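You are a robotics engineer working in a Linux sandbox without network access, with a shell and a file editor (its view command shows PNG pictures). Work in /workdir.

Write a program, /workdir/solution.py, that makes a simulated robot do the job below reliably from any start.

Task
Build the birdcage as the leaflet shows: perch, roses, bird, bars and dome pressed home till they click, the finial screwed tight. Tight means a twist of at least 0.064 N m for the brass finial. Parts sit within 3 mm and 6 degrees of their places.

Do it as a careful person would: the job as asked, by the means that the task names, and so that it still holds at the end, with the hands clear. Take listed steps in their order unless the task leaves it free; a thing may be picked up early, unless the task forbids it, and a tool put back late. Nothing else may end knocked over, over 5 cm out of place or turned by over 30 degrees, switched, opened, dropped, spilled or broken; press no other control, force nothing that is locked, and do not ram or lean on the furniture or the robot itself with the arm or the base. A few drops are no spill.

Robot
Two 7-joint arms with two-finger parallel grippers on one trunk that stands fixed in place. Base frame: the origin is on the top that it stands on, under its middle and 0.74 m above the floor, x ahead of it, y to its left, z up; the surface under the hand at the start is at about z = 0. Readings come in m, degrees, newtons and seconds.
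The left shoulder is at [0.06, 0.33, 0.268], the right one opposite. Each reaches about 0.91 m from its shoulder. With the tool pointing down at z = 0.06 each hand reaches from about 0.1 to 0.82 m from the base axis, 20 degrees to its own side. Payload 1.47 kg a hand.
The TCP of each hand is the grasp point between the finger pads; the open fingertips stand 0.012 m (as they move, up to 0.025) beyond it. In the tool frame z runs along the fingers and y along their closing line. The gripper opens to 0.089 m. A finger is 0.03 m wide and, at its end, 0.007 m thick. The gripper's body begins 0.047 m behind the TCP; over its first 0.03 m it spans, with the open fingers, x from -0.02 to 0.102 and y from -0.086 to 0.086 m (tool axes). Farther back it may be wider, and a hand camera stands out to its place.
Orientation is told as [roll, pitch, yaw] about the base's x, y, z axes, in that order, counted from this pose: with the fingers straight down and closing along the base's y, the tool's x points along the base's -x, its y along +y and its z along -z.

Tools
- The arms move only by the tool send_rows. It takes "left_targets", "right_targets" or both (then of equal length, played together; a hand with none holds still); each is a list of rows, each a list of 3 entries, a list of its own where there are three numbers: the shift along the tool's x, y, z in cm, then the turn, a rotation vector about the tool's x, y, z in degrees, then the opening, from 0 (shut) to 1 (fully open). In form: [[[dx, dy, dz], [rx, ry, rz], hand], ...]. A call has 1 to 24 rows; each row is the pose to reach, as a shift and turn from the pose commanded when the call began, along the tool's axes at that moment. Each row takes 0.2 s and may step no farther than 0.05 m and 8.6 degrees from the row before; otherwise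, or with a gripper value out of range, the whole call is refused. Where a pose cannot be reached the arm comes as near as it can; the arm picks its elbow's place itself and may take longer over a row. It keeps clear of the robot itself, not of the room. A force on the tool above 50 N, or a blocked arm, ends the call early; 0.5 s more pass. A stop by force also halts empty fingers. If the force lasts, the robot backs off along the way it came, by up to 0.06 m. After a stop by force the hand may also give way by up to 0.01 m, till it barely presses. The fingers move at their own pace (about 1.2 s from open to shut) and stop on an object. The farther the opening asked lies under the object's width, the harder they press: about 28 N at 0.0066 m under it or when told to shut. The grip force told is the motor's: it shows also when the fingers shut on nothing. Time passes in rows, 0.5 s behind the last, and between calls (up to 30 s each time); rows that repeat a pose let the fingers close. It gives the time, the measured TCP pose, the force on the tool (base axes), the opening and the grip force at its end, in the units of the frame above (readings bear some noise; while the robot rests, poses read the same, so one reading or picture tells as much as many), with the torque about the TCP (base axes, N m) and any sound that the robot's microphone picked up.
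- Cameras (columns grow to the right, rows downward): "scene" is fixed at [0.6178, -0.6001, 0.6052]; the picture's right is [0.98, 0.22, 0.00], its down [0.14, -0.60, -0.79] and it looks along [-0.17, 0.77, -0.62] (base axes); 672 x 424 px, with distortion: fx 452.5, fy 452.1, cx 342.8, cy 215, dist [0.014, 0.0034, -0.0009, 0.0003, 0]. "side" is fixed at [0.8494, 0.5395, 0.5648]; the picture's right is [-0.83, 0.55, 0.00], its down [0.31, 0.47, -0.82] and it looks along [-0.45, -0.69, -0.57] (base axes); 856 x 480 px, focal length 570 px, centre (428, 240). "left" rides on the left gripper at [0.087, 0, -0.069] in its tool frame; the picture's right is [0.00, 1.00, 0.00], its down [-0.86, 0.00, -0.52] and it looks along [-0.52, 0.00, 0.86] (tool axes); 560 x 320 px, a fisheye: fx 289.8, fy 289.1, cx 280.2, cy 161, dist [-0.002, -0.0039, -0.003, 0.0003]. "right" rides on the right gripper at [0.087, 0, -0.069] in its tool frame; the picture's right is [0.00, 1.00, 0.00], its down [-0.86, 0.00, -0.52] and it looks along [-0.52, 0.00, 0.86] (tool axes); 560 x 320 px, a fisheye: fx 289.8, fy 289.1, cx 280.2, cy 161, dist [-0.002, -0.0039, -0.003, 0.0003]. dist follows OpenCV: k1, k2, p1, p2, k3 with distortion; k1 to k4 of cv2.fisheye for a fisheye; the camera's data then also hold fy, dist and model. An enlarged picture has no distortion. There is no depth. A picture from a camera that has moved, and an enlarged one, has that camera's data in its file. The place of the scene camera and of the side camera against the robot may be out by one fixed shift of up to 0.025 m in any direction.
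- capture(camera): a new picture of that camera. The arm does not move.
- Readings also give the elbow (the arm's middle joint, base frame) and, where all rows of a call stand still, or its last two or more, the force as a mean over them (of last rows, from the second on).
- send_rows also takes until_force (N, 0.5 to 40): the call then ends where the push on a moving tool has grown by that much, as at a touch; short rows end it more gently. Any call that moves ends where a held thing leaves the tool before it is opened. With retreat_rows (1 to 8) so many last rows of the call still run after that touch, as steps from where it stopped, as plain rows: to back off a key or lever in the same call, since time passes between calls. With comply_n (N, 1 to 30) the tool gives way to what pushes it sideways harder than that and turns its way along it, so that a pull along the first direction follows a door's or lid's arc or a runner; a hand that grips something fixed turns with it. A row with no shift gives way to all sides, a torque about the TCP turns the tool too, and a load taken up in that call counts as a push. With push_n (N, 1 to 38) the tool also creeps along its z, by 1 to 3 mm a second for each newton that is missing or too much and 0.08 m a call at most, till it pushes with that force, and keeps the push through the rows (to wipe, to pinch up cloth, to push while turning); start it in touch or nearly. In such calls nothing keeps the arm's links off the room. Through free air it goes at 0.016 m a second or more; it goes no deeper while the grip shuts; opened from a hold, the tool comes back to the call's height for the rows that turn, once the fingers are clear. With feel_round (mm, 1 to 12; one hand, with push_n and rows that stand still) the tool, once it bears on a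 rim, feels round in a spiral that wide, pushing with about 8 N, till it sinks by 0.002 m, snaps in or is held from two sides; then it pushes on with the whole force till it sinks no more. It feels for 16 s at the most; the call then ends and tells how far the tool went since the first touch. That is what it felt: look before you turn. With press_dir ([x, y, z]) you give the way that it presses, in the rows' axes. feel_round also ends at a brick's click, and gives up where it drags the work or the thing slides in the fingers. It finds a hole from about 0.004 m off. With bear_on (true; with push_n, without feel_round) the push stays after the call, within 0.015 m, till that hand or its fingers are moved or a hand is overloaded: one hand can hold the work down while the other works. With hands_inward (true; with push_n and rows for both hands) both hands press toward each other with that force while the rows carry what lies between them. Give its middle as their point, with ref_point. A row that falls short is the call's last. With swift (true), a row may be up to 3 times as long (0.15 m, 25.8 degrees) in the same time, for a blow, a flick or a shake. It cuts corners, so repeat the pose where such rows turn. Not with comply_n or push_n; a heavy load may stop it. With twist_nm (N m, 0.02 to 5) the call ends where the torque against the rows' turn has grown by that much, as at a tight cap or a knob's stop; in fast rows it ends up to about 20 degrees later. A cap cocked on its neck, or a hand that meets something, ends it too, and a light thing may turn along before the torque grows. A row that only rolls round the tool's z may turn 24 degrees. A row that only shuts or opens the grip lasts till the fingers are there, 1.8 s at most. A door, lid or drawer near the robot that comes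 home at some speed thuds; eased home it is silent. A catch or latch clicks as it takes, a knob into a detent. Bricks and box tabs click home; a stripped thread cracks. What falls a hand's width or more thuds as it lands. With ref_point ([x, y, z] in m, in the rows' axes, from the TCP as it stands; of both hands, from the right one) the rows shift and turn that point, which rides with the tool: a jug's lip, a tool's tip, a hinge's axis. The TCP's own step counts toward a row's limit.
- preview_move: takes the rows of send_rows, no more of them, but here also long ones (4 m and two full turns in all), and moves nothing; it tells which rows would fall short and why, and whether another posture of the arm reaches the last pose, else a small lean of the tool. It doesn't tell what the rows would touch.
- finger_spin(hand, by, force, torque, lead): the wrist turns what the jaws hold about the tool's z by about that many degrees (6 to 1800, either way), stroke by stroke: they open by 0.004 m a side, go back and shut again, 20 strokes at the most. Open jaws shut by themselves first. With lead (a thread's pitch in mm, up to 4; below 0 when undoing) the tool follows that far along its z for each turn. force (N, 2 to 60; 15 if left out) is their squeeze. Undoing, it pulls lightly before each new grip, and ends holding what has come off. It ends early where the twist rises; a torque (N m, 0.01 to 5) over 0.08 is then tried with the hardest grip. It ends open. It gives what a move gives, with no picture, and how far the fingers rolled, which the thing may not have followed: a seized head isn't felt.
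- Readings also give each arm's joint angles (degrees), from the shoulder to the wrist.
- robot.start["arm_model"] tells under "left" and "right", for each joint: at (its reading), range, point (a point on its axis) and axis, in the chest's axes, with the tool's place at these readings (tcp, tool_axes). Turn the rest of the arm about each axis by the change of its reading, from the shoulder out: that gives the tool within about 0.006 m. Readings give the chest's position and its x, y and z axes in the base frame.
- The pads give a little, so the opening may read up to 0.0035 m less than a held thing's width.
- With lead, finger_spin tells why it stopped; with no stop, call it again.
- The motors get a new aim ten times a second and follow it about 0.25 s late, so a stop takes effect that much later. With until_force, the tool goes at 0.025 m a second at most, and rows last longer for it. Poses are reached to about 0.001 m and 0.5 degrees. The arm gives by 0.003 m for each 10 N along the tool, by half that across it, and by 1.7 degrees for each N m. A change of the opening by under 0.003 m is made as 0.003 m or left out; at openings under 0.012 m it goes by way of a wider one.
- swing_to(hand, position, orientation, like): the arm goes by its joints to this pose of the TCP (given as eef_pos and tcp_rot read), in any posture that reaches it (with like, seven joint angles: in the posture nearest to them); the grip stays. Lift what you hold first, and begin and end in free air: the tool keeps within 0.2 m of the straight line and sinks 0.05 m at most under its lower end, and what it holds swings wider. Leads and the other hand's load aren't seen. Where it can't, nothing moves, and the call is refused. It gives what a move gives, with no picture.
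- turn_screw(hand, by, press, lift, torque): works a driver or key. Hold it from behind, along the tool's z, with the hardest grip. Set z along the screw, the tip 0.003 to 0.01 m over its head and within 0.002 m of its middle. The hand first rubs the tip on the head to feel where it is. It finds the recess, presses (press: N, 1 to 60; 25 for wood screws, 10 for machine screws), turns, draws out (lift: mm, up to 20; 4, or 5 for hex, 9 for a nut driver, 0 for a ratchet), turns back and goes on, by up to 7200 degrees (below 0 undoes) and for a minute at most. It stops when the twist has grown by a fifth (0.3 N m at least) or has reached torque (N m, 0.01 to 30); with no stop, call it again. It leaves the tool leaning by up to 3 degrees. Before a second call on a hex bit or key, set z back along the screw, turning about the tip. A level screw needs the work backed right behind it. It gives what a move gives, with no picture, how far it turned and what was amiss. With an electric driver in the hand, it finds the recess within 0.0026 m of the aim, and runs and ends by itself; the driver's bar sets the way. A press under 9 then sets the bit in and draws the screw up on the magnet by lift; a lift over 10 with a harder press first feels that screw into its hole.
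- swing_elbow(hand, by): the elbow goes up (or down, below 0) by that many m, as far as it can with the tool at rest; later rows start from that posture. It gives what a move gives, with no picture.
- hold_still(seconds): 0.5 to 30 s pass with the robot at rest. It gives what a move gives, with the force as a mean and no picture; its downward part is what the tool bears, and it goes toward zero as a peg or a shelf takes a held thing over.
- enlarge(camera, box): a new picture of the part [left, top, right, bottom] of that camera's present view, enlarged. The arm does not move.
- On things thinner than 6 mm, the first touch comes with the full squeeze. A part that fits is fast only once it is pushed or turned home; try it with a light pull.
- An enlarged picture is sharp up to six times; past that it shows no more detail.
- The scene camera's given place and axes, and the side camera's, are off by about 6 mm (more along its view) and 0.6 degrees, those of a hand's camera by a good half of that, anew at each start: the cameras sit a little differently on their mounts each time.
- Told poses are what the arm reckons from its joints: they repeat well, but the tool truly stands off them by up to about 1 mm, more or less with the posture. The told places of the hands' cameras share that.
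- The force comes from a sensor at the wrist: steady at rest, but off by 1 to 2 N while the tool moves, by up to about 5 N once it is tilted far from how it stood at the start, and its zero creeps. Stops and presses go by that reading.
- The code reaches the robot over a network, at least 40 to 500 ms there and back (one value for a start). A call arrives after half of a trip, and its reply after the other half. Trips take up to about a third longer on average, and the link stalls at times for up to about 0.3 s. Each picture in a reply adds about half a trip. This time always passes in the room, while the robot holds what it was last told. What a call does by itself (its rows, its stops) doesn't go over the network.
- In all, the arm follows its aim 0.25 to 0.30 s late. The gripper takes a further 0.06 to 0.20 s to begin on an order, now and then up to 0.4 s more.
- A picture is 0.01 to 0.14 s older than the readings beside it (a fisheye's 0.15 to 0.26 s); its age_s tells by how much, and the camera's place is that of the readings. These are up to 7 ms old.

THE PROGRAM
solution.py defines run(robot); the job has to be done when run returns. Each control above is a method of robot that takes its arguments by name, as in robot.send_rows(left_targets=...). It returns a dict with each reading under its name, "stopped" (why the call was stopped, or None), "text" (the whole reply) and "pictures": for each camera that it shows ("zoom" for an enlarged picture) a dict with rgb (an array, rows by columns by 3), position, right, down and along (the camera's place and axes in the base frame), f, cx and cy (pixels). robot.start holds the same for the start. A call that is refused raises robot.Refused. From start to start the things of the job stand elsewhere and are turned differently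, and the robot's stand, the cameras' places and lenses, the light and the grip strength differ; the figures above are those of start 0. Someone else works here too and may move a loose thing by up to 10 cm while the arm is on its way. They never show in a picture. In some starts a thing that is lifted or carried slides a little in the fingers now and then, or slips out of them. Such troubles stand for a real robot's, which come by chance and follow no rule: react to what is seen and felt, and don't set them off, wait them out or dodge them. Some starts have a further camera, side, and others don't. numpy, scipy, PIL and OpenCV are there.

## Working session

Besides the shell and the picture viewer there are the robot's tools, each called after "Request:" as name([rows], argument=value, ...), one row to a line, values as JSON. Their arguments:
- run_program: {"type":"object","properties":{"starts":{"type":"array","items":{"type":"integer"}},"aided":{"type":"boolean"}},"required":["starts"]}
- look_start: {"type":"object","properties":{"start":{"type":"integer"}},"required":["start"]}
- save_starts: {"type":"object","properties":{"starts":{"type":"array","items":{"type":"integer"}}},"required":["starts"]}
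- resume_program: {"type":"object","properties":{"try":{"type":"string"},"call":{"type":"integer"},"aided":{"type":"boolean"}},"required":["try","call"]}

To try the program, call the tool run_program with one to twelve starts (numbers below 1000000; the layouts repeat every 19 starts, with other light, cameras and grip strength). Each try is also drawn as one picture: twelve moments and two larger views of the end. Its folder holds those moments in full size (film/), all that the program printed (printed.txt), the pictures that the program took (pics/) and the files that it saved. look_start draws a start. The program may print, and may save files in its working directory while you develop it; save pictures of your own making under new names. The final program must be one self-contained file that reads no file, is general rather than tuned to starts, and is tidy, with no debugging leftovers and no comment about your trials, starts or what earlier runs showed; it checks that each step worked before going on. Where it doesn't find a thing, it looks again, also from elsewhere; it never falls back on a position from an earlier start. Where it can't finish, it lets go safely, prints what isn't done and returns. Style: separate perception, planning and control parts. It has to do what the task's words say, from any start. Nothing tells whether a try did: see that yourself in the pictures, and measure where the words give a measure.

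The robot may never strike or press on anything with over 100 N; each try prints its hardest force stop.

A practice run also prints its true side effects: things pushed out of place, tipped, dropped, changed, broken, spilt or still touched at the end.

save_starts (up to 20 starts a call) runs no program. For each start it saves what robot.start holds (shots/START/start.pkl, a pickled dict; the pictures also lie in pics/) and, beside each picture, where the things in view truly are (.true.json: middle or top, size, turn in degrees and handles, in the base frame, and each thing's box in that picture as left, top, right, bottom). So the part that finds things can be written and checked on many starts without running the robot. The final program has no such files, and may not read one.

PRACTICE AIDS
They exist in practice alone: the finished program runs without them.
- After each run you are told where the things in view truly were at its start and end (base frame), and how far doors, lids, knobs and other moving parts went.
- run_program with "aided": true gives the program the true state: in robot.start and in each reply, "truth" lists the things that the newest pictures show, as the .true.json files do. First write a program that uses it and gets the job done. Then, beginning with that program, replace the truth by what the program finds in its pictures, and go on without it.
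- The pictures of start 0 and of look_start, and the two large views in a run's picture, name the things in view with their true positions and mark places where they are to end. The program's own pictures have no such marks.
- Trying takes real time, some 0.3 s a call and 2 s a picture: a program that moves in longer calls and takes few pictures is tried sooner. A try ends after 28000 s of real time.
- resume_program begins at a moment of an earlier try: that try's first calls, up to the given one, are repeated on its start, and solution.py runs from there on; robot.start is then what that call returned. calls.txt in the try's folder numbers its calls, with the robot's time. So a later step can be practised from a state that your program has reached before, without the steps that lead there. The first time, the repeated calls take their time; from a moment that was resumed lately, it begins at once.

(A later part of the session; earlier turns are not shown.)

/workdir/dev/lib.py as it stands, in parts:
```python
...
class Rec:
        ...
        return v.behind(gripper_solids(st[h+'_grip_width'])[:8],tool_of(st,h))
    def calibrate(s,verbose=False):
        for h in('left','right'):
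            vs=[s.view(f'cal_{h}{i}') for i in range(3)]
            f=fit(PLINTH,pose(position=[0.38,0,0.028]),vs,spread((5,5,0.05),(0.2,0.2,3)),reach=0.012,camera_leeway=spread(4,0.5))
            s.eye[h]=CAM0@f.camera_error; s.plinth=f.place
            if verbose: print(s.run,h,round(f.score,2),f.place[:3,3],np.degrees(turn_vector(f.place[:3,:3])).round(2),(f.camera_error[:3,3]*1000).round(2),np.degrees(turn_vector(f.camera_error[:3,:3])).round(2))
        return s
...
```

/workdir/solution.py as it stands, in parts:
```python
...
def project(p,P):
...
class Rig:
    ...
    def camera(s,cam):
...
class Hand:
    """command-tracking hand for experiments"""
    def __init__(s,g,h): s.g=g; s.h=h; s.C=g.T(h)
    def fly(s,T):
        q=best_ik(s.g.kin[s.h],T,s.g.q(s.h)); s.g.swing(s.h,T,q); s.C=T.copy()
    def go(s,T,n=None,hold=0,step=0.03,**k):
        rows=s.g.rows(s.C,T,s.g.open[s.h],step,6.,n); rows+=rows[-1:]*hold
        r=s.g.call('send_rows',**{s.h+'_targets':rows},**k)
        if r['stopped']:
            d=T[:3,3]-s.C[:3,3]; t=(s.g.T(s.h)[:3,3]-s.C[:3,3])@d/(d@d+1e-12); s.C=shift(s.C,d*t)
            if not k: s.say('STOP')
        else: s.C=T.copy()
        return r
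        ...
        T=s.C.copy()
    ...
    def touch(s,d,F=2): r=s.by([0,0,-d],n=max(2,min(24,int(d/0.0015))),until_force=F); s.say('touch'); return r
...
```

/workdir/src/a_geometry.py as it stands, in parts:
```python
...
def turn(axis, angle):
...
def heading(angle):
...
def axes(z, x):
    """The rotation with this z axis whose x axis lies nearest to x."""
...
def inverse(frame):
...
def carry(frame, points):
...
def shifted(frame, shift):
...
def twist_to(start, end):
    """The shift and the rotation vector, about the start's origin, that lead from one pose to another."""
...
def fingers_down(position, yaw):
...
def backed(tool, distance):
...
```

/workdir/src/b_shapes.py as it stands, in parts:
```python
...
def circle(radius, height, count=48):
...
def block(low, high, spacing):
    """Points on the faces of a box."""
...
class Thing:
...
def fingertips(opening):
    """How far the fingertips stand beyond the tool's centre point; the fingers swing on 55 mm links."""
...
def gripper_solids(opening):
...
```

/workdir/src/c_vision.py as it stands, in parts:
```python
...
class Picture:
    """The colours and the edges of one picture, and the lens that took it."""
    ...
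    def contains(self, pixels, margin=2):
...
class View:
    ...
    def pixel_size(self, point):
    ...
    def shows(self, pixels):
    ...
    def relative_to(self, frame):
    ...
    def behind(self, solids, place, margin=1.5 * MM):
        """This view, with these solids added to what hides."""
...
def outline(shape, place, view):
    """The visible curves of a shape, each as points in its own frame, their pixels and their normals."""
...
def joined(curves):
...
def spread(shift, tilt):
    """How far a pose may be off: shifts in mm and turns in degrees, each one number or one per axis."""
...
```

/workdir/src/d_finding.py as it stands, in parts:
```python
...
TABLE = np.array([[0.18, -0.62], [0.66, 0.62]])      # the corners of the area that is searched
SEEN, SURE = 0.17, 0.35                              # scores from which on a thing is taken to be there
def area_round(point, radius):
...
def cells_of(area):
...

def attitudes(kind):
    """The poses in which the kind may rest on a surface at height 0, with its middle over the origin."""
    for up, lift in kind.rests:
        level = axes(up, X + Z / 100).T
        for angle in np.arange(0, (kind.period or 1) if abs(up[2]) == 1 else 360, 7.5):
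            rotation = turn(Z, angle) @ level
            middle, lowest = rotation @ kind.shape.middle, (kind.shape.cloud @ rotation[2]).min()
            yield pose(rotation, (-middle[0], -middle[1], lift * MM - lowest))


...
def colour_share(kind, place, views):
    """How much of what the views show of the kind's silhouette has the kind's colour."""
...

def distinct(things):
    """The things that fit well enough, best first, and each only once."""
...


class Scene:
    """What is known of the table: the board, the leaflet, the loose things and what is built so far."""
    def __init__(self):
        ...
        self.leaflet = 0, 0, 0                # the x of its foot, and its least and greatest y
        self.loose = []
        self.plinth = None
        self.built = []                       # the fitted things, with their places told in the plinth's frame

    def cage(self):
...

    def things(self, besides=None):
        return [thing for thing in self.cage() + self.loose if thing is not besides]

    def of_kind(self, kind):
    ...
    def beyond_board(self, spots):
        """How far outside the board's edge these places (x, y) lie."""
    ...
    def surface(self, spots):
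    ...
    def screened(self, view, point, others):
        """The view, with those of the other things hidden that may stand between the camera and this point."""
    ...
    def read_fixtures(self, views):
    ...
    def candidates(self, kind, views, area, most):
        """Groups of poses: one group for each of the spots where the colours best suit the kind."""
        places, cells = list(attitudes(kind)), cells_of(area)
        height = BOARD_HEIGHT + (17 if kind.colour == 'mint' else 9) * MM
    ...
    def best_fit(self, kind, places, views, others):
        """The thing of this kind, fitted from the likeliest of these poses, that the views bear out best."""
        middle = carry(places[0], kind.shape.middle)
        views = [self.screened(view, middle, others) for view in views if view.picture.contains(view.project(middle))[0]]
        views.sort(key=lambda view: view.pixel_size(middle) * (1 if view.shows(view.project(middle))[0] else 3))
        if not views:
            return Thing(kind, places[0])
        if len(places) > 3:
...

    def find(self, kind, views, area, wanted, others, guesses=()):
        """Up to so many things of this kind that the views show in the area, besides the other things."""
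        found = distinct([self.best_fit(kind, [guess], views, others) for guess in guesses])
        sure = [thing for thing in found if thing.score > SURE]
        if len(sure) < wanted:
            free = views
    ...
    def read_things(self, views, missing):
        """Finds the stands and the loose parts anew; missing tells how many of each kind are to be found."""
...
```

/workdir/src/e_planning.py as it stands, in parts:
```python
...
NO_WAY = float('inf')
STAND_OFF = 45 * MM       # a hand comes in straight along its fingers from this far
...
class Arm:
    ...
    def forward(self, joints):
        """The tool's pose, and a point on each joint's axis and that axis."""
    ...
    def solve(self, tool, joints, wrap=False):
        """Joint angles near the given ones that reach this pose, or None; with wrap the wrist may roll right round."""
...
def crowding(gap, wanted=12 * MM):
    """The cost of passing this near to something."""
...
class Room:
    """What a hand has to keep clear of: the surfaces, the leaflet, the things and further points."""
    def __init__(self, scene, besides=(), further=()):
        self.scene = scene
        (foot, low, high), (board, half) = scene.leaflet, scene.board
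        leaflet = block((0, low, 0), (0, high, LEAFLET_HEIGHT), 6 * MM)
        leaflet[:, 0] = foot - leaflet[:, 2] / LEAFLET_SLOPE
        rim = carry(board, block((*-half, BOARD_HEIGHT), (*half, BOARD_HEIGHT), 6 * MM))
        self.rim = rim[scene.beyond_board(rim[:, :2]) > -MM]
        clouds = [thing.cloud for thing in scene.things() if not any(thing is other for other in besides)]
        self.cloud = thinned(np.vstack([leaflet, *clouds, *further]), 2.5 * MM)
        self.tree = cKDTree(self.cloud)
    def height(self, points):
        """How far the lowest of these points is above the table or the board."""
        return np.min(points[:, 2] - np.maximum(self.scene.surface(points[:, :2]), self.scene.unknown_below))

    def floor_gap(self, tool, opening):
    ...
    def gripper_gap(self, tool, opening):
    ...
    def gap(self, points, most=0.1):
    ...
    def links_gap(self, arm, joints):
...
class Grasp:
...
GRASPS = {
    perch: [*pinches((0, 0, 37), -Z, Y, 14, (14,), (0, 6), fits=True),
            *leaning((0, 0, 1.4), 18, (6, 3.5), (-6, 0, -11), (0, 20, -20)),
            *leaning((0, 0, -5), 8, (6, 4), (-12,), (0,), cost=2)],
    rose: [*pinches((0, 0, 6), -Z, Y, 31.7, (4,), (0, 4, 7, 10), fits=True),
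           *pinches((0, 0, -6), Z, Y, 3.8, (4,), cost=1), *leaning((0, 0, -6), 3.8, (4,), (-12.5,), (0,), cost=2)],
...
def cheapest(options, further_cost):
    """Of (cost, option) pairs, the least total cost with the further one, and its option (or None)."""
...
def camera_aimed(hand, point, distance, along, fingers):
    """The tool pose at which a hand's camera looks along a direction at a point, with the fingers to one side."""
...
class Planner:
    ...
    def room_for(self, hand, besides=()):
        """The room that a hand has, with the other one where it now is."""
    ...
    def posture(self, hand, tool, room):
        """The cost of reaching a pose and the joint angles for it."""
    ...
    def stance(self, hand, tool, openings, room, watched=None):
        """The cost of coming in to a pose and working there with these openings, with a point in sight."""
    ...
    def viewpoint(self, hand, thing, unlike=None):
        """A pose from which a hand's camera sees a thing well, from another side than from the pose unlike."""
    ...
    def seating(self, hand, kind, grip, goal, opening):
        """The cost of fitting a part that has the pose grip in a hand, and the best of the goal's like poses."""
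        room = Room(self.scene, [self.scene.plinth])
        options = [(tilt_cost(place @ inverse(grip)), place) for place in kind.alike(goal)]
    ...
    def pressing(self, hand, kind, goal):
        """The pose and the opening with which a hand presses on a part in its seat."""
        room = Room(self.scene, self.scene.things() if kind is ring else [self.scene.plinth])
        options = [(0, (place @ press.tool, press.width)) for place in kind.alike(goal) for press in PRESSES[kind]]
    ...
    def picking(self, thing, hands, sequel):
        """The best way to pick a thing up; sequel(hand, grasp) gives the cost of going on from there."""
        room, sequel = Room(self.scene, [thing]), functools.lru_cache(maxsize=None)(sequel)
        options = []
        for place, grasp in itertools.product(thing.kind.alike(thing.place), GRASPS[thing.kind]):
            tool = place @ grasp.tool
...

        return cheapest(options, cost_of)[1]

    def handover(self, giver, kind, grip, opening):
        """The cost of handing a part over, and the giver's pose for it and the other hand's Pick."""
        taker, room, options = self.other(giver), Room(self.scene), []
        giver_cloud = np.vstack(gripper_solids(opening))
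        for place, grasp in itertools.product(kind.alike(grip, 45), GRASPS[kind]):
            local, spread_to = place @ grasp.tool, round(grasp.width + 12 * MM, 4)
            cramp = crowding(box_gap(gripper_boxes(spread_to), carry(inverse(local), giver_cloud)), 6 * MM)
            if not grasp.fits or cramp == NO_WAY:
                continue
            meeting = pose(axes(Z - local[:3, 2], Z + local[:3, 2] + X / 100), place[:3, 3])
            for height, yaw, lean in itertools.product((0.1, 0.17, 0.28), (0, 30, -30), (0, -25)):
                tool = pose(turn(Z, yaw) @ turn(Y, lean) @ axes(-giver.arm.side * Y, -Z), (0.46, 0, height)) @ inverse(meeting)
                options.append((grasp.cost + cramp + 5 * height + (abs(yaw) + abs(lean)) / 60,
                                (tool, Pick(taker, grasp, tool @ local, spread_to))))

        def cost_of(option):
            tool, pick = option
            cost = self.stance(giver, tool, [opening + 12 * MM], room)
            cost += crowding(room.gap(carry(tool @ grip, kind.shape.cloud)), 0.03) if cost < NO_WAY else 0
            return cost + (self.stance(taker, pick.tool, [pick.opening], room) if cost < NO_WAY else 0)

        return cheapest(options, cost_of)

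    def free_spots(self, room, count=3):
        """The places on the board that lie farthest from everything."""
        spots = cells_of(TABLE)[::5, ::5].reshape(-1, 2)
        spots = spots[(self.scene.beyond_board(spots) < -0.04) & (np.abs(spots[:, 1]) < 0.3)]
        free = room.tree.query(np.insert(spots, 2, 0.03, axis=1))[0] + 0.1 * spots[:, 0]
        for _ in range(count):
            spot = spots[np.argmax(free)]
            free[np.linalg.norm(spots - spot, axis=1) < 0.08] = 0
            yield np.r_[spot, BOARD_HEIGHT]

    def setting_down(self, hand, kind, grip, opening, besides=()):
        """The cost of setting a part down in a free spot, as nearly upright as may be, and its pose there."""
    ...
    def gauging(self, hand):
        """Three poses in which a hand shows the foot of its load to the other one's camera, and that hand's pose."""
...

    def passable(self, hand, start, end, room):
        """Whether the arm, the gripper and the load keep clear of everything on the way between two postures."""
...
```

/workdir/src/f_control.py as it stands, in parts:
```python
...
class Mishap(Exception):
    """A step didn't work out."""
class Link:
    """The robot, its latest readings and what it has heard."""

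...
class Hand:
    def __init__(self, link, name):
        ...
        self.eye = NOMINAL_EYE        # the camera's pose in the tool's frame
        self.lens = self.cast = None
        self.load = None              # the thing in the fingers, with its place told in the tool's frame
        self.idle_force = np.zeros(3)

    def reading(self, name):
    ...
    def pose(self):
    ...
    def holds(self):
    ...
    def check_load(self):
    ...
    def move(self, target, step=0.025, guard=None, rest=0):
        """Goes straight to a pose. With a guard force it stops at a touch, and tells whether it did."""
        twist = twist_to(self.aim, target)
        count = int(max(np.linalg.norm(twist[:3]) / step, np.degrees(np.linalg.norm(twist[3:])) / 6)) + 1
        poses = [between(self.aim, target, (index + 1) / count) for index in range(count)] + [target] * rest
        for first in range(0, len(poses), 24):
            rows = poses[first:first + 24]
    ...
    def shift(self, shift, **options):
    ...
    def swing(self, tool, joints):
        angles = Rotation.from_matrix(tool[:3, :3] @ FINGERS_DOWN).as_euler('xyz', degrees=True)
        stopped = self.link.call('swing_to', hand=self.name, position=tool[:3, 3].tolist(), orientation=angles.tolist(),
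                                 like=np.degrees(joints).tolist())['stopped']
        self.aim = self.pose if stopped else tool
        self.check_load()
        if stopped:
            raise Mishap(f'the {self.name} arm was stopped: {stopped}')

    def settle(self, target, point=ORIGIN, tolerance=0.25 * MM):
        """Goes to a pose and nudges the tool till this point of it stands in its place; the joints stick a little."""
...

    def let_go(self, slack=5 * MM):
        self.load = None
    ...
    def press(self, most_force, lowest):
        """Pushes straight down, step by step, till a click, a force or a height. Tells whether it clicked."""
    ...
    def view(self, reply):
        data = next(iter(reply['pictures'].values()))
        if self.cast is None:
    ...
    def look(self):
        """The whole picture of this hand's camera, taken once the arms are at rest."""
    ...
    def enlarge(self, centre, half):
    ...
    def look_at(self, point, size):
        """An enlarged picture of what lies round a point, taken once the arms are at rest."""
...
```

View /workdir/v/a.png

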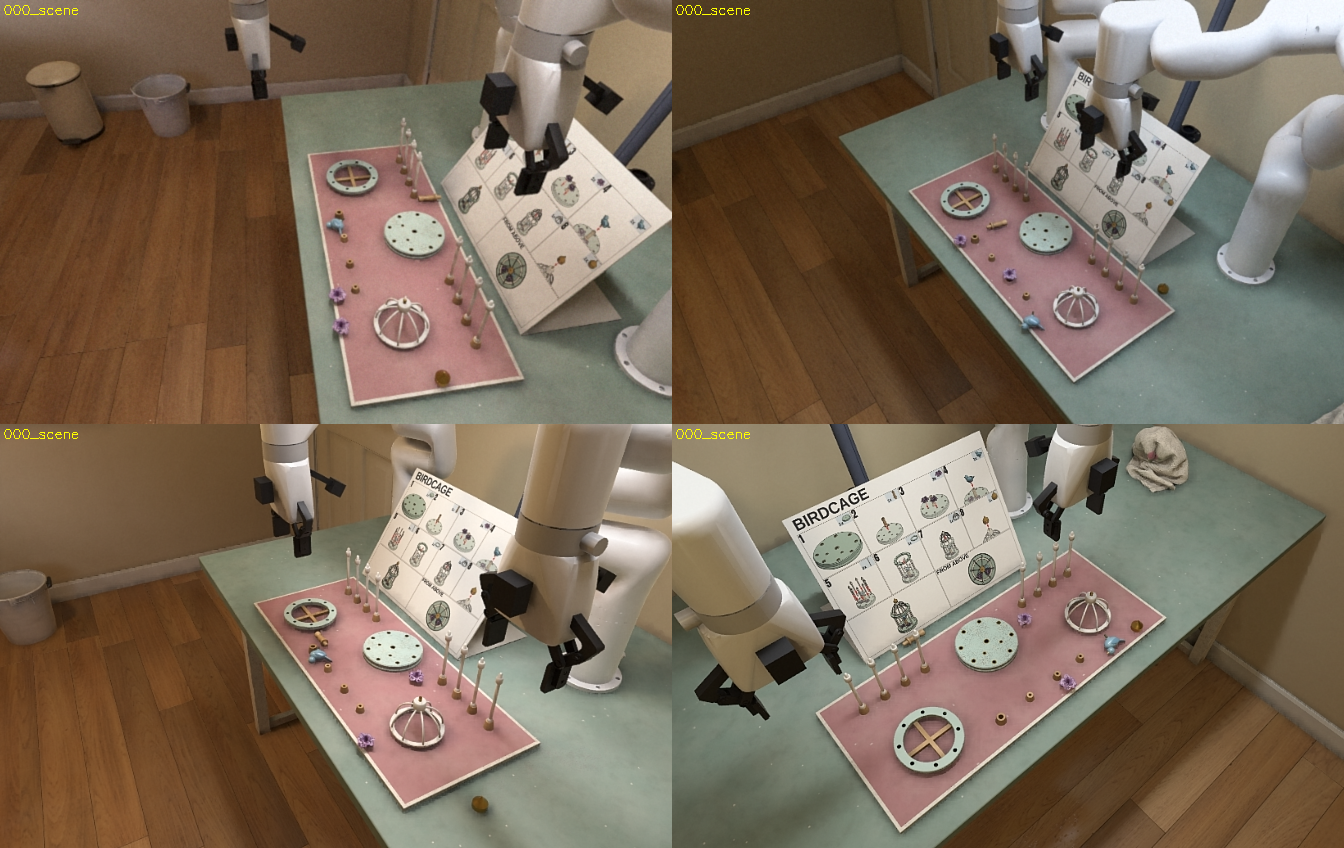

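```bash
cd /workdir; python3 - <<'E'
import re
def sub(path, old, new, count=1):
    s=open(path).read()
    assert old in s, (path, old)
    open(path,'w').write(s.replace(old,new,count))
d='src/d_finding.py'
sub(d,'''def attitudes(kind):
    """The poses in which the kind may rest on a surface at height 0, with its middle over the origin."""
    for up, lift in kind.rests:
        level = axes(up, X + Z / 100).T
        for angle in np.arange(0, (kind.period or 1) if abs(up[2]) == 1 else 360, 7.5):
            rotation = turn(Z, angle) @ level
            middle, lowest = rotation @ kind.shape.middle, (kind.shape.cloud @ rotation[2]).min()
            yield pose(rotation, (-middle[0], -middle[1], lift * MM - lowest))
''','''def resting(kind, up, lift):
    """A pose in which the kind rests on a surface at height 0, with its middle over the origin."""
    rotation = axes(up, X + Z / 100).T
    middle, lowest = rotation @ kind.shape.middle, (kind.shape.cloud @ rotation[2]).min()
    return pose(rotation, (-middle[0], -middle[1], lift * MM - lowest))


def attitudes(kind):
    return [pose(turn(Z, angle)) @ resting(kind, up, lift) for up, lift in kind.rests
            for angle in np.arange(0, (kind.period or 1) if abs(up[2]) == 1 else 360, 7.5)]
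''')
sub(d,'places, cells = list(attitudes(kind)), cells_of(area)','places, cells = attitudes(kind), cells_of(area)')
sub(d,'''    def things(self, besides=None):
        return [thing for thing in self.cage() + self.loose if thing is not besides]
''','''    def things(self, *besides):
        """All the things but these things and those of these kinds."""
        return [thing for thing in self.cage() + self.loose if thing not in besides and thing.kind not in besides]
''')
sub(d,'''        views = [self.screened(view, middle, others) for view in views if view.picture.contains(view.project(middle))[0]]
        views.sort(key=lambda view: view.pixel_size(middle) * (1 if view.shows(view.project(middle))[0] else 3))
        if not views:
''','''        views = [self.screened(view, middle, others) for view in sharpest(views, carry(places[0], kind.shape.cloud))]
        views.sort(key=lambda view: view.pixel_size(middle) * (1 if view.shows(view.project(middle))[0] else 3))
        if not views:
''')
sub(d,'''def distinct(things):''','''def sharpest(views, points):
    """For each place of a camera, the view that shows these points best."""
    best = {}
    for view in sorted(views, key=lambda view: -view.pixel_size(points[0])):
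        share, place = view.picture.contains(view.project(points)).mean(), tuple(np.round(view.camera[:3, 3], 2))
        if share > (0.9 if place in best else 0.4):
            best[place] = view
    return list(best.values())


def distinct(things):''')
e='src/e_planning.py'
sub(e,'''        (foot, low, high), (board, half) = scene.leaflet, scene.board
''','''        foot, low, high = scene.leaflet
''')
sub(e,'''        rim = carry(board, block((*-half, BOARD_HEIGHT), (*half, BOARD_HEIGHT), 6 * MM))
        self.rim = rim[scene.beyond_board(rim[:, :2]) > -MM]
        clouds = [thing.cloud for thing in scene.things() if not any(thing is other for other in besides)]
''','''        clouds = [thing.cloud for thing in scene.things(*besides)]
''')
sub(e,'np.maximum(self.scene.surface(points[:, :2]), self.scene.unknown_below))','self.scene.surface(points[:, :2]))')
sub(e,"room = Room(self.scene, [self.scene.plinth])","room = Room(self.scene, [plinth])")
sub(e,"Room(self.scene, self.scene.things() if kind is ring else [self.scene.plinth])","Room(self.scene, [plinth, bar] if kind is ring else [plinth])")
s=open(e).read()
i=s.index('    def passable(')
s=s[:i]+'''    def gap_at(self, hand, tool, room):
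        """The least gap round a hand and its load at a pose."""
        gaps = [room.gripper_gap(tool, hand.opening), room.floor_gap(tool, hand.opening)]
        if hand.load:
            cloud = carry(tool, hand.load.cloud)
            gaps += [room.gap(cloud, 0.03), room.height(cloud)]
        return min(gaps)

    def passable(self, hand, start, end, room):
        """Whether the arm, the gripper and the load keep clear of everything on the way between two postures."""
        count = int(np.abs((end - start) * (3, 3, 3, 3, 2, 2, 1)).max() / 0.1) + 2
        return all(self.gap_at(hand, hand.arm.forward(joints)[0], room) > 15 * MM and room.links_gap(hand.arm, joints) > MM
                   for joints in np.linspace(start, end, count))

    def lifts(self, hand, tool, room):
        """The heights above a pose to and from which a hand can go straight."""
        least = min(self.gap_at(hand, tool, room), 8 * MM) - MM
        free = itertools.takewhile(lambda lift: self.gap_at(hand, shifted(tool, lift * Z), room) > least,
                                   np.arange(17) * 15 * MM)
        return list(free)[::3]

    def routes(self, hand, tool):
        """Ways to a pose, shortest first: a pose straight above the hand, one above the aim, and a posture for that."""
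        room, here = self.room_for(hand), hand.aim
        starts = {rise: hand.arm.solve(shifted(here, rise * Z), hand.joints) for rise in self.lifts(hand, here, room)}
        ends = {drop: self.posture(hand, shifted(tool, drop * Z), room)[1] for drop in self.lifts(hand, tool, room)}
        for rise, drop in sorted(itertools.product(starts, ends), key=sum):
            start, end = starts[rise], ends[drop]
            if start is not None and end is not None and self.passable(hand, start, end, room):
                yield shifted(here, rise * Z), shifted(tool, drop * Z), end
'''
open(e,'w').write(s)
E
cat > src/g_job.py <<'E'


# ======================================================================================================
# The job
# ======================================================================================================

STEPS = [(kind, pose(turn(Z, 90 if kind is bird else 0), np.array(seat) * MM)) for kind, seats in (
    (perch, [ORIGIN]), (rose, ROSE_HOLES), (bird, [41 * Z]), (bar, BAR_HOLES), (ring, [100 * Z]), (dome, [109 * Z]),
    (finial, [171 * Z])) for seat in seats]
PECKS = [ORIGIN] + [0.8 * MM * heading(angle) for angle in (0, 180, 60, 240, 120, 300)]
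ATTEMPTS = 6
TOUCH = 3.0               # N
HOVER = 25 * MM


class Builder:
    def __init__(self, robot):
        self.link = Link(robot)
        self.hands = [Hand(self.link, name) for name in ('left', 'right')]
        self.scene = Scene()
        self.plan = Planner(self.scene, self.hands)

    # Getting about

    def travel(self, hand, tool):
        if tool is None:
            raise Mishap(f'the {hand.name} hand has no room')
        for above, beyond, joints in itertools.islice(self.plan.routes(hand, tool), 4):
            note('route', hand.name, above[:3, 3], beyond[:3, 3], tool[:3, 3], np.degrees(joints).round())
            hand.move(above)
            if hand.swing(beyond, joints):
                hand.move(tool)
                return
        raise Mishap(f'the {hand.name} hand has no way to its aim')

    def park(self, hand):
        side = hand.arm.side
        rest = fingers_down((0.42, self.scene.board[0][1, 3] + 0.42 * side, 0.3), 120 * side)
        if np.linalg.norm(hand.pose[:3, 3] - rest[:3, 3]) > 0.03:
            self.travel(hand, rest)

    def work_with(self, hand, tool):
        self.park(self.plan.other(hand))
        self.travel(hand, tool)

    # Looking

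    def scan(self):
        """For each hand, wide and enlarged views of its half of the table from straight above."""
        views = {hand: [] for hand in self.hands}
        for hand, y in itertools.product(self.hands, (0.4, 0.22, 0.07)):
            self.work_with(hand, camera_aimed(hand, np.array([0.43, hand.arm.side * y, 0]), 0.37, -Z, -X))
            views[hand].append(hand.look())
            views[hand] += [hand.enlarge(hand.lens.size * (0.5, row), hand.lens.size[0] / 6) for row in (0, 1)]
        return views

    def calibrate(self, hand):
        """Finds how a hand's camera sits on it, from three views of the plinth between which only the wrist rolls."""
        centre, views = self.scene.plinth.place[:3, 3], []
        self.work_with(hand, fingers_down(centre + 0.22 * Z, 40 * hand.arm.side))
        hand.shift(-0.078 * Z)
        for yaw in (40, 140, 240):
            self.travel(hand, fingers_down(centre + 0.142 * Z, yaw * hand.arm.side))
            views.append(hand.look_at(centre, 0.14))
        hand.shift(0.078 * Z)
        result = fit(PLINTH, self.scene.plinth.place, views, spread((5, 5, 0.05), (0.2, 0.2, 3)), 12 * MM,
                     camera_leeway=spread(4, 0.5))
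        note('calibrate', hand.name, result.score, result.place[:3, 3], twist_to(np.eye(4), result.camera_error) / spread(1, 1),
             views=views, shape=PLINTH, place=result.place, error=result.camera_error)
        if result.score < 0.7:
            raise Mishap('the plinth is not where it was seen')
        hand.eye, hand.calibrated = hand.eye @ result.camera_error, True
        self.scene.plinth.place = result.place
        return result.camera_error

    def survey(self):
        views = self.scan()
        everything = sum(views.values(), [])
        self.scene.read_fixtures(everything)
        if not self.scene.read_plinth(everything):
            raise Mishap('the plinth is not to be seen')
        for hand in reversed(self.hands):
            if not hand.calibrated:
                error = self.calibrate(hand)
                for view in views[hand]:
                    view.camera = view.camera @ error
        self.scene.read_fixtures(everything)
        placed = [thing.kind for thing in self.scene.built + [hand.load for hand in self.hands if hand.load]]
        self.scene.read_things(everything, {kind: kind.count - placed.count(kind) for kind, _ in STEPS})
        self.scene.known = True
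        note('survey', scene=self.scene, views=everything)

    def inspect(self, hand, thing, views, search):
        """Adds the hand's view of a loose thing to the views, and sets the thing's place by them."""
        views.append(hand.look_at(thing.middle, 2 * thing.kind.shape.radius + 0.035))
        self.scene.known = self.scene.refit(thing, views, search)
        note('inspect', thing.kind.name, self.scene.known, thing.score, thing.middle, thing.place[:3, 2],
             views=views, shape=thing.kind.shape, place=thing.place)
        if not self.scene.known:
            raise Mishap(f'the {thing.kind.name} is not where it was seen')

    def gauge(self, hand):
        """Measures how the load sits in the fingers, from three sides with the other hand's camera."""
        load, watcher, views = hand.load, self.plan.other(hand), []
        if load.kind in (ring, dome):
            views = [hand.look_at(carry(hand.pose, load.middle), 0.15).relative_to(hand.pose)]
            result = fit(load.kind.shape, load.place, views, spread(3, 4), 6 * MM)
        else:
            point, shown, watching = self.plan.gauging(hand)
            self.work_with(hand, shown[0])
            self.travel(watcher, watching)
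            for tool in shown:
                self.travel(hand, tool)
                view = watcher.look_at(carry(hand.pose, load.middle), 2 * load.kind.shape.radius + 0.02)
                views.append(view.behind(gripper_solids(hand.opening), hand.pose).relative_to(hand.pose))
            result = fit(load.kind.shape, load.place, views, spread(3, 5), 8 * MM, camera_leeway=spread(1, 0.1))
        note('gauge', load.kind.name, result.score, twist_to(load.place, result.place) / spread(1, 1),
             twist_to(np.eye(4), result.camera_error) / spread(1, 1),
             views=views, shape=load.kind.shape, place=result.place, error=result.camera_error)
        if result.score < 0.4:
            raise Mishap(f'the {load.kind.name} is not to be made out in the fingers')
        load.place = result.place

    def sight(self, hand, tool, seat):
        """Looks at the cage from two sides above a pose of the tool, and tells that pose anew by what it sees."""
        before, views, load = self.scene.plinth.place, [], hand.load
        for post in self.plan.sighting(hand, shifted(tool, (load.kind.peg + HOVER) * Z)):
            self.work_with(hand, post)
            view = hand.look_at(self.scene.plinth.place[:3, 3], 0.15)
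            views.append(view.behind(load.kind.shape.solids, hand.pose @ load.place))
        self.scene.known = self.scene.refit_cage(views, seat)
        note('sight', self.scene.plinth.score, twist_to(before, self.scene.plinth.place) / spread(1, 1),
             views=views, shape=PLINTH, place=self.scene.plinth.place)
        if not self.scene.known:
            raise Mishap('the plinth is not where it was seen')
        return self.scene.plinth.place @ inverse(before) @ tool

    # Taking parts

    def reach(self, hand, tool):
        """Comes in along the fingers, stopping at a touch."""
        hand.move(backed(tool, (tool[:3, 3] - hand.aim[:3, 3]) @ tool[:3, 2]))
        if hand.move(backed(tool, 6 * MM), step=4 * MM, guard=5) or hand.move(tool, step=1.5 * MM, guard=4):
            short = (tool[:3, 3] - hand.pose[:3, 3]) @ tool[:3, 2]
            note('reach touched', short / MM, hand.push)
            if short > 2.5 * MM:
                raise Mishap(f'the {hand.name} hand met something on its way in')
            hand.move(backed(tool, short + MM))

    def pick_up(self, kind, goal):
        sequel = self.plan.sequel(kind, goal)
        thing, pick = self.plan.choosing(kind, self.hands, sequel)
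        if pick is None:
            self.scene.known = False
            raise Mishap(f'no {kind.name} is to be seen that a hand can take')
        hand, views = pick.hand, []
        hand.grip(max(pick.opening, 0.05))
        self.work_with(hand, self.plan.viewpoint(hand, thing, unlike=pick.tool))
        self.inspect(hand, thing, views, search=True)
        for _ in range(3):
            pick, planned = self.plan.picking(thing, self.hands, sequel)[1], thing.place
            if pick is None:
                break
            hand = pick.hand
            note('pick', hand.name, GRASPS[kind].index(pick.grasp), pick.grasp.fits, pick.tool[:3, 3], pick.tool[:3, 2], pick.opening)
            hand.grip(pick.opening)
            self.work_with(hand, backed(pick.tool, STAND_OFF))
            self.inspect(hand, thing, views, search=False)
            tool = thing.place @ inverse(planned) @ pick.tool
            if self.plan.still_good(pick, tool, thing):
                self.reach(hand, tool)
                hand.grasp(kind, pick.grasp, thing.place)
                self.scene.loose.remove(thing)
                hand.move(backed(hand.aim, STAND_OFF), step=0.01)
                return hand
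        raise Mishap(f'there is no room to take the {kind.name}')

    def hand_over(self, giver, tool, pick):
        taker, kind = pick.hand, giver.load.kind
        taker.grip(pick.opening)
        self.work_with(giver, tool)
        self.travel(taker, backed(pick.tool, STAND_OFF))
        planned, views = giver.pose @ giver.load.place, []
        for hand, other in ((giver, taker), (taker, giver)):
            view = hand.look_at(carry(planned, kind.shape.middle), 2 * kind.shape.radius + 0.025)
            views.append(view.behind(gripper_solids(other.opening), other.pose))
        result = fit(kind.shape, planned, views, spread(3, 8), 8 * MM)
        note('handover', result.score, twist_to(planned, result.place) / spread(1, 1), views=views, shape=kind.shape,
             place=result.place)
        if result.score < 0.3:
            raise Mishap(f'the {kind.name} is not to be made out in the fingers')
        self.reach(taker, result.place @ inverse(planned) @ pick.tool)
        taker.grasp(kind, pick.grasp, result.place)
        giver.let_go()
        giver.move(backed(giver.aim, STAND_OFF + 0.02), step=0.01)
        return taker

    def set_down(self, hand, place):
        thing, tool = Thing(hand.load.kind, place), place @ inverse(hand.load.place)
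        self.work_with(hand, shifted(tool, 0.03 * Z))
        hand.move(shifted(tool, -3 * MM * Z), step=1.5 * MM, guard=TOUCH)
        hand.let_go(4 * MM)
        self.scene.loose.append(thing)
        hand.move(backed(hand.aim, STAND_OFF), step=0.01)

    def take(self, kind, goal):
        """Tells the hand that ends up holding a part of this kind in a way in which it can be fitted."""
        for _ in range(4):
            hand = next((hand for hand in self.hands if hand.load), None) or self.pick_up(kind, goal)
            if not hand.held_by.fits:
                _, meeting = self.plan.handover(hand, kind, hand.load.place, hand.opening)
                hand = self.hand_over(hand, *meeting) if meeting else hand
            if hand.held_by.fits:
                return hand
            _, place = self.plan.setting_down(hand, kind, hand.load.place, hand.opening)
            if place is None:
                break
            self.set_down(hand, place)
        raise Mishap(f'the {kind.name} cannot be turned upright')

    # Fitting parts

    def enter(self, hand, tool):
        """Lowers the load half way into its seat, trying the spots round about if it lands on the rim."""
        peg = hand.load.kind.peg
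        foot = carry(hand.load.place, -peg * Z)
        for peck in PECKS:
            hand.settle(shifted(tool, peck + (peg + 2 * MM) * Z), foot)
            hand.shift(-(peg / 2 + 2 * MM) * Z, step=MM, guard=TOUCH)
            depth = peg + tool[2, 3] - hand.pose[2, 3]
            note('peck', peck / MM, depth / MM, hand.push, (carry(hand.pose, foot) - carry(tool, foot)) / MM)
            if depth > 2.5 * MM:
                return
            hand.shift(3 * MM * Z)
        hand.shift(HOVER * Z)
        raise Mishap(f'the {hand.load.kind.name} did not find its seat')

    def fit_part(self, kind, seat):
        hand = self.take(kind, self.scene.plinth.place @ seat)
        self.gauge(hand)
        _, place = self.plan.seating(hand, kind, hand.load.place, self.scene.plinth.place @ seat, hand.opening + 6 * MM)
        if place is None:
            raise Mishap(f'there is no room to fit the {kind.name}')
        tool = self.sight(hand, place @ inverse(hand.load.place), seat)
        self.enter(hand, tool)
        clicked = hand.press(8 if kind in (ring, finial) else 25, tool[2, 3] - 2 * MM)
        note('pressed', clicked, (hand.pose[:3, 3] - tool[:3, 3]) / MM)
        hand.let_go(3 * MM)
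        hand.move(backed(hand.aim, STAND_OFF), step=0.01)
        self.scene.built.append(Thing(kind, seat))

    def recover(self):
        for hand in self.hands:
            hand.move(backed(hand.pose, STAND_OFF), step=0.01)

    def build(self):
        for kind, seat in STEPS[len(self.scene.built):]:
            for attempt in range(ATTEMPTS):
                try:
                    note('step', len(self.scene.built), kind.name, attempt, builder=self)
                    if not self.scene.known:
                        self.survey()
                        note('step', len(self.scene.built), kind.name, 'surveyed', builder=self)
                    self.fit_part(kind, seat)
                    break
                except Mishap as mishap:
                    print(f'Fitting the {kind.name}: {mishap}.')
                    self.recover()
            else:
                return


def run(robot):
    Builder(robot).build()
E
python3 - <<'E'
def sub(path, old, new, count=1):
    s=open(path).read()
    assert old in s, (path, old)
    open(path,'w').write(s.replace(old,new,count))
d='/workdir/src/d_finding.py'
sub(d,'''        self.loose = []
        self.plinth = None
''','''        self.known = False                    # whether the things are still thought to be where they were seen
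        self.loose = []
        self.plinth = None
''')
sub(d,'''    def find(self, kind, views, area, wanted, others, guesses=()):
        """Up to so many things of this kind that the views show in the area, besides the other things."""
        found = distinct([self.best_fit(kind, [guess], views, others) for guess in guesses])
        sure = [thing for thing in found if thing.score > SURE]
''','''    def find(self, kind, views, area, wanted, others, guesses=(), enough=SURE):
        """Up to so many things of this kind that the views show in the area, besides the other things."""
        found = distinct([self.best_fit(kind, [guess], views, others) for guess in guesses])
        sure = [thing for thing in found if thing.score > enough]
''')
open(d,'a').write('''
    def read_plinth(self, views):
        found = self.find(plinth, views, TABLE, 1, [], [self.plinth.place] if self.plinth else ())
        if found:
            self.plinth = found[0]
        return bool(found)

    def refit(self, thing, views, search):
        """Sets a loose thing's place by close views, and tells whether the last of them bears that out."""
        others = self.things(thing)
        found = self.find(thing.kind, views, area_round(thing.middle, 0.03), 1, others, [thing.place], 0.7 if search else 0)
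        if not found or colour_share(thing.kind, found[0].place, [self.screened(views[-1], thing.middle, others)]) < 0.4:
            return False
        thing.place, thing.score = found[0].place, found[0].score
        return True

    def refit_cage(self, views, seat):
        """Sets the plinth's place by close views, and tells whether they bear that out."""
        for thing in self.things(plinth):
            if np.linalg.norm(thing.middle - self.plinth.middle) < 0.2:
                views = [view.behind(thing.kind.shape.solids, thing.place) for view in views]
        result = fit(PLINTH, self.plinth.place, views, spread((4, 4, 1), (0.2, 0.2, 4)), 8 * MM)
        self.plinth.score = result.score
        if result.score > 0.6:
            self.plinth.place = result.place
        return result.score > 0.6
''')
e='/workdir/src/e_planning.py'
sub(e,'''        room, sequel = Room(self.scene, [thing]), functools.lru_cache(maxsize=None)(sequel)
        options = []
''','''        room, options = Room(self.scene, [thing]), []
''')
sub(e,'''        """The best way to pick a thing up; sequel(hand, grasp) gives the cost of going on from there."""''','''        """The least cost of picking a thing up and going on from there, and the Pick for it."""''')
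sub(e,'''        return cheapest(options, cost_of)[1]

    def handover(''','''        return cheapest(options, cost_of)

    def sequel(self, kind, goal):
        """A function that tells the cost of getting a part to its goal once a hand holds it by a grasp."""
        @functools.lru_cache(maxsize=None)
        def cost_of(hand, grasp):
            grip = inverse(grasp.tool)
            if grasp.fits:
                return self.seating(hand, kind, grip, goal, grasp.width + 6 * MM)[0]
            cost = 10 + self.handover(hand, kind, grip, grasp.width)[0]
            return cost if cost < NO_WAY else 30 + self.setting_down(hand, kind, grip, grasp.width)[0]

        return cost_of

    def choosing(self, kind, hands, sequel):
        """Of the loose things of a kind, the one that is easiest to take, and the Pick for it."""
        picks = [(*self.picking(thing, hands, sequel), thing) for thing in self.scene.of_kind(kind)]
        _, pick, thing = min(picks, key=lambda option: option[0] - 5 * option[2].score, default=(NO_WAY, None, None))
        return thing, pick

    def still_good(self, pick, tool, thing):
        """Whether a Pick can be made with the tool at this pose in place of the planned one."""
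        return (np.linalg.norm(twist_to(pick.tool, tool) / spread(6, 6)) < 1
                and self.stance(pick.hand, tool, [pick.grasp.width, pick.opening], Room(self.scene, [thing])) < NO_WAY)

    def sighting(self, hand, tool):
        """Two poses from which a hand's camera sees the cage from different sides, the last being the given one."""
        room = Room(self.scene)
        pivot = pose(position=carry(tool, hand.load.place[:3, 3]))
        options = [(abs(abs(roll) - 90) / 30 + 30 * lift, shifted(pivot, lift * Z) @ pose(turn(Z, roll)) @ inverse(pivot) @ tool)
                   for roll in (90, -90, 60, -60, 120, -120) for lift in (0, 0.03, 0.07)]
        _, other = cheapest(options, lambda post: crowding(self.gap_at(hand, post, room), 0.02) + self.posture(hand, post, room)[0])
        return [other, tool]

    def handover(''')
f='/workdir/src/f_control.py'
sub(f,'''        self.lens = self.cast = None
        self.load = None              # the thing in the fingers, with its place told in the tool's frame
''','''        self.calibrated = False
        self.lens = self.cast = None
        self.load = None              # the thing in the fingers, with its place told in the tool's frame
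        self.held_by = None           # the grasp that holds it
''')
sub(f,'''        twist = twist_to(self.aim, target)
        count =''','''        twist = twist_to(self.aim, target)
        if np.abs(twist).max() < 1e-6 and not rest:
            return False
        count =''')
sub(f,'''        angles = Rotation.from_matrix(tool[:3, :3] @ FINGERS_DOWN).as_euler('xyz', degrees=True)
        stopped = self.link.call('swing_to', hand=self.name, position=tool[:3, 3].tolist(), orientation=angles.tolist(),
                                 like=np.degrees(joints).tolist())['stopped']
        self.aim = self.pose if stopped else tool
        self.check_load()
        if stopped:
            raise Mishap(f'the {self.name} arm was stopped: {stopped}')
''','''        """Goes to a pose by the joints, and tells whether the robot took the order."""
        if np.abs(twist_to(self.aim, tool)).max() < 1e-6:
            return True
        angles = Rotation.from_matrix(tool[:3, :3] @ FINGERS_DOWN).as_euler('xyz', degrees=True)
        try:
            stopped = self.link.call('swing_to', hand=self.name, position=tool[:3, 3].tolist(),
                                     orientation=angles.tolist(), like=np.degrees(joints).tolist())['stopped']
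        except Mishap as refusal:
            note('refused', refusal)
            return False
        self.aim = self.pose if stopped else tool
        self.check_load()
        if stopped:
            raise Mishap(f'the {self.name} arm was stopped: {stopped}')
        return True
''')
sub(f,'''    def let_go(''','''    def grasp(self, kind, grasp, place):
        """Shuts the fingers on a thing that has this pose; lightly on a rose's paper petals."""
        opening = self.asked
        for asked in (28.5 * MM, 27 * MM, 25.5 * MM) if kind is rose and grasp.fits else (0,):
            if self.asked < opening:
                self.grip(opening)
            self.grip(asked)
            note('grasp', asked, self.reading('grip_width'), self.reading('gripper_force'), self.push)
            if self.reading('gripper_force') > 8:
                break
        if not self.holds() or abs(self.opening - grasp.width) > 3.5 * MM:
            self.grip(opening)
            raise Mishap(f'the fingers did not close on the {kind.name}')
        grip = inverse(self.pose) @ place
        held = carry(grip @ grasp.tool, fingertips(grasp.width) * Z)
        self.load, self.held_by = Thing(kind, shifted(grip, -held[1] * Y)), grasp

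    def let_go(''')
E
cat > dev/wrap.py <<'E'


# ---------------------------------------------------------------- development wrapper
import base64, pickle, time, traceback, os
np.set_printoptions(precision=4, suppress=True, linewidth=200)
KINDS = {k.name: k for k in (plinth, ring, dome, bird, rose, finial, perch, bar, stand)}
_D = dict(calls=0, t=0.0, log=None, n=0, rec=[], truth={}, pics=0)


class _Stop(Exception):
    pass


def _thing(t): return t and (t.kind.name, t.place, t.score)
def _unthing(t): return t and Thing(KINDS[t[0]], t[1], t[2])


def to_state(b):
    s = b.scene
    sc = {k: v for k, v in vars(s).items() if k not in ('loose', 'plinth', 'built')}
    hands = []
    for h in b.hands:
        d = {k: v for k, v in vars(h).items() if k not in ('link', 'arm', 'lens', 'load', 'held_by')}
        lens = h.lens and {k: getattr(h.lens, k) for k in ('size', 'focal', 'centre', 'fisheye')}
        hands.append((d, lens, _thing(h.load), h.load and vars(h.held_by)))
    return dict(scene=sc, loose=[_thing(t) for t in s.loose], plinth=_thing(s.plinth), built=[_thing(t) for t in s.built],
                hands=hands, start={k: v for k, v in _D['start'].items() if k not in ('pictures', 'truth')},
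                readings={k: v for k, v in b.link.readings.items() if k not in ('pictures', 'truth')}, call=_D['calls'])


def from_state(b, st):
    s = b.scene
    vars(s).update(st['scene'])
    s.loose, s.plinth, s.built = [_unthing(t) for t in st['loose']], _unthing(st['plinth']), [_unthing(t) for t in st['built']]
    for h, (d, lens, load, held) in zip(b.hands, st['hands']):
        vars(h).update(d)
        if lens:
            h.lens = Picture.__new__(Picture); vars(h.lens).update(lens)
        h.load, h.held_by = _unthing(load), held and Grasp(**held)
    b.link.readings = st['readings']


def _overlay(view, items, error=None):
    v = view if error is None else replace(view, camera=view.camera @ error)
    im = (255 * (v.picture.rgb[:, :, ::-1] / 255.) ** 0.7).astype(np.uint8).copy()
    im[v.hidden > 0] = im[v.hidden > 0] // 2 + np.uint8([60, 0, 0])
    for sh, pl in items:
        if v.picture.contains(v.project(carry(pl, sh.cloud))).any():
            for u in joined(outline(sh, pl, v))[1][::2]:
                cv2.circle(im, tuple(np.round(u * 16).astype(int)), 8, (0, 255, 0), -1, cv2.LINE_AA, 4)
    return im


def _packed(v):
    p = v.picture
    return dict(index=p.index, camera=v.camera, hidden=np.packbits(v.hidden > 0), shape=v.hidden.shape, cast=p.cast, data=p.data)


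_picture_init = Picture.__init__


def _picture(self, data, cast):
    _picture_init(self, data, cast)
    self.rgb, self.index, self.cast = data['rgb'], data.get('index'), cast
    self.data = {k: v for k, v in data.items() if k != 'rgb'}


Picture.__init__ = _picture


def note(*a, views=None, shape=None, place=None, error=None, scene=None, builder=None, **extra):
    if _D['log'] is None:
        return
    tag = ''
    if views is not None:
        _D['n'] += 1
        tag = f" [{_D['n']:03d}]"
        items = [(t.kind.shape, t.place) for t in scene.things()] if scene else [(shape, place)]
        ims = [_overlay(v, items, error) for v in (views[::3] if scene else views[-4:])]
        top = max(im.shape[0] for im in ims)
        ims = [cv2.copyMakeBorder(im, 0, top - im.shape[0], 0, 0, cv2.BORDER_CONSTANT) for im in ims]
        cv2.imwrite(f"n{_D['n']:03d}_{a[0]}.jpg", np.vstack([np.hstack(ims[:3]), np.hstack(ims[3:])]) if len(ims) == 6 else np.hstack(ims))
        pickle.dump(dict(views=[_packed(v) for v in views], place=place, error=error, text=a, truth=dict(_D['truth']),
                         state=to_state(_D['builder'])), open(f"n{_D['n']:03d}.pkl", 'wb'))
    text = ' '.join(f'{x:.4g}' if isinstance(x, float) else str(np.round(x, 2) if isinstance(x, np.ndarray) and np.abs(x).max() > 1.01 else x) for x in a)
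    print(f"{_D['calls']:4d} {_D['t']:6.1f} {time.process_time():5.0f} {text}{tag}", file=_D['log'], flush=True)
    if scene:
        for t in scene.things():
            print('       ', t.kind.name, f'{t.score:.2f}', (t.middle / MM).round(1), t.place[:3, 2].round(2), file=_D['log'], flush=True)
    if builder:
        pickle.dump(to_state(builder), open(f"state_{_D['calls']:04d}.pkl", 'wb'))
        if len(builder.scene.built) >= STOP_AT and builder.scene.known:
            raise _Stop


class _Robot:
    def __init__(self, robot, start):
        self._robot, self.start, self.Refused = robot, start, robot.Refused

    def __getattr__(self, name):
        def call(**k):
            _D['calls'] += 1
            r = getattr(self._robot, name)(**k)
            _D['t'] = r.get('time_s', _D['t'])
            for p in r.get('pictures', {}).values():
                _D['pics'] += 1
                p['index'] = _D['pics']
                cv2.imwrite(f"p{_D['pics']:03d}.png", p['rgb'][:, :, ::-1])
            if r.get('truth'):
                _D['truth'] = {i: t for i, t in enumerate(r['truth'])}
            heard = [l for l in r['text'].splitlines() if l.startswith('heard')]
            if heard or r.get('stopped') or name == 'finger_spin':
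                note('   ', name, r.get('stopped'), heard, r['text'] if name == 'finger_spin' else '')
            return r
        return call


_print = print


def print(*a, **k):
    _print(*a, **k)
    if 'file' not in k:
        note('PRINT', *a)


def run(robot):
    _D['log'] = open('log.txt', 'w')
    state = RESUME and pickle.loads(base64.b64decode(RESUME))
    _D['start'] = state['start'] if state else robot.start
    _D['calls'] = state['call'] if state else 0
    b = _D['builder'] = Builder(_Robot(robot, _D['start']))
    if state:
        from_state(b, state)
    try:
        if 'experiment' in globals():
            experiment(b)
        else:
            b.build()
    except _Stop:
        pass
    except Exception:
        print(traceback.format_exc()[-1500:])
    print('built', len(b.scene.built), 'time', round(_D['t']), 'cpu', round(time.process_time()))
E
cat > build.py <<'E'
"""build.py final | dev [stop=N] [resume=path] [exp=file]"""
import sys,glob,ast,base64
src=''.join(open(f).read() for f in sorted(glob.glob('/workdir/src/*.py')))
opt=dict(a.split('=') for a in sys.argv[2:])
if sys.argv[1]=='final':
    drop=set()
    for n in ast.walk(ast.parse(src)):
        if isinstance(n,ast.Expr) and isinstance(n.value,ast.Call) and getattr(n.value.func,'id','')=='note': drop|=set(range(n.lineno,n.end_lineno+1))
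    src=''.join(l for i,l in enumerate(src.splitlines(True),1) if i not in drop)
else:
    res=base64.b64encode(open(opt['resume'],'rb').read()).decode() if 'resume' in opt else None
    src+=f"\n\nSTOP_AT={opt.get('stop',99)}\nRESUME={res!r}\n"+open('/workdir/dev/wrap.py').read()
    if 'exp' in opt: src+='\n'+open(opt['exp']).read()
compile(src,'solution.py','exec')
open('/workdir/solution.py','w').write(src)
print(len(src.splitlines()),'lines')
E
cp solution.py x/collect_solution.py; python3 build.py dev stop=0; python3 -m pyflakes solution.py 2>&1 | head; head -30 runs/012_start0/calls.txt | cut -c1-150
```

```text
1829 lines
python3.13: No module named pyflakes
1 2.0 s swing_to
2 3.8 s swing_to
3 3.9 s enlarge
4 6.8 s swing_to
5 7.0 s enlarge
6 9.9 s swing_to
7 10.1 s enlarge
8 14.8 s swing_to
9 16.3 s swing_to
10 16.5 s enlarge
11 19.5 s swing_to
12 19.6 s enlarge
13 22.5 s swing_to
14 22.7 s enlarge
15 27.4 s swing_to
16 29.3 s send_rows
17 30.6 s swing_to
18 32.1 s send_rows
19 33.5 s send_rows
20 35.6 s send_rows
21 37.6 s swing_to
22 42.1 s swing_to
23 42.3 s enlarge
24 42.5 s enlarge
25 45.4 s swing_to
26 45.6 s enlarge
27 45.8 s enlarge
28 48.8 s swing_to
29 48.9 s enlarge
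30 49.1 s enlarge
```

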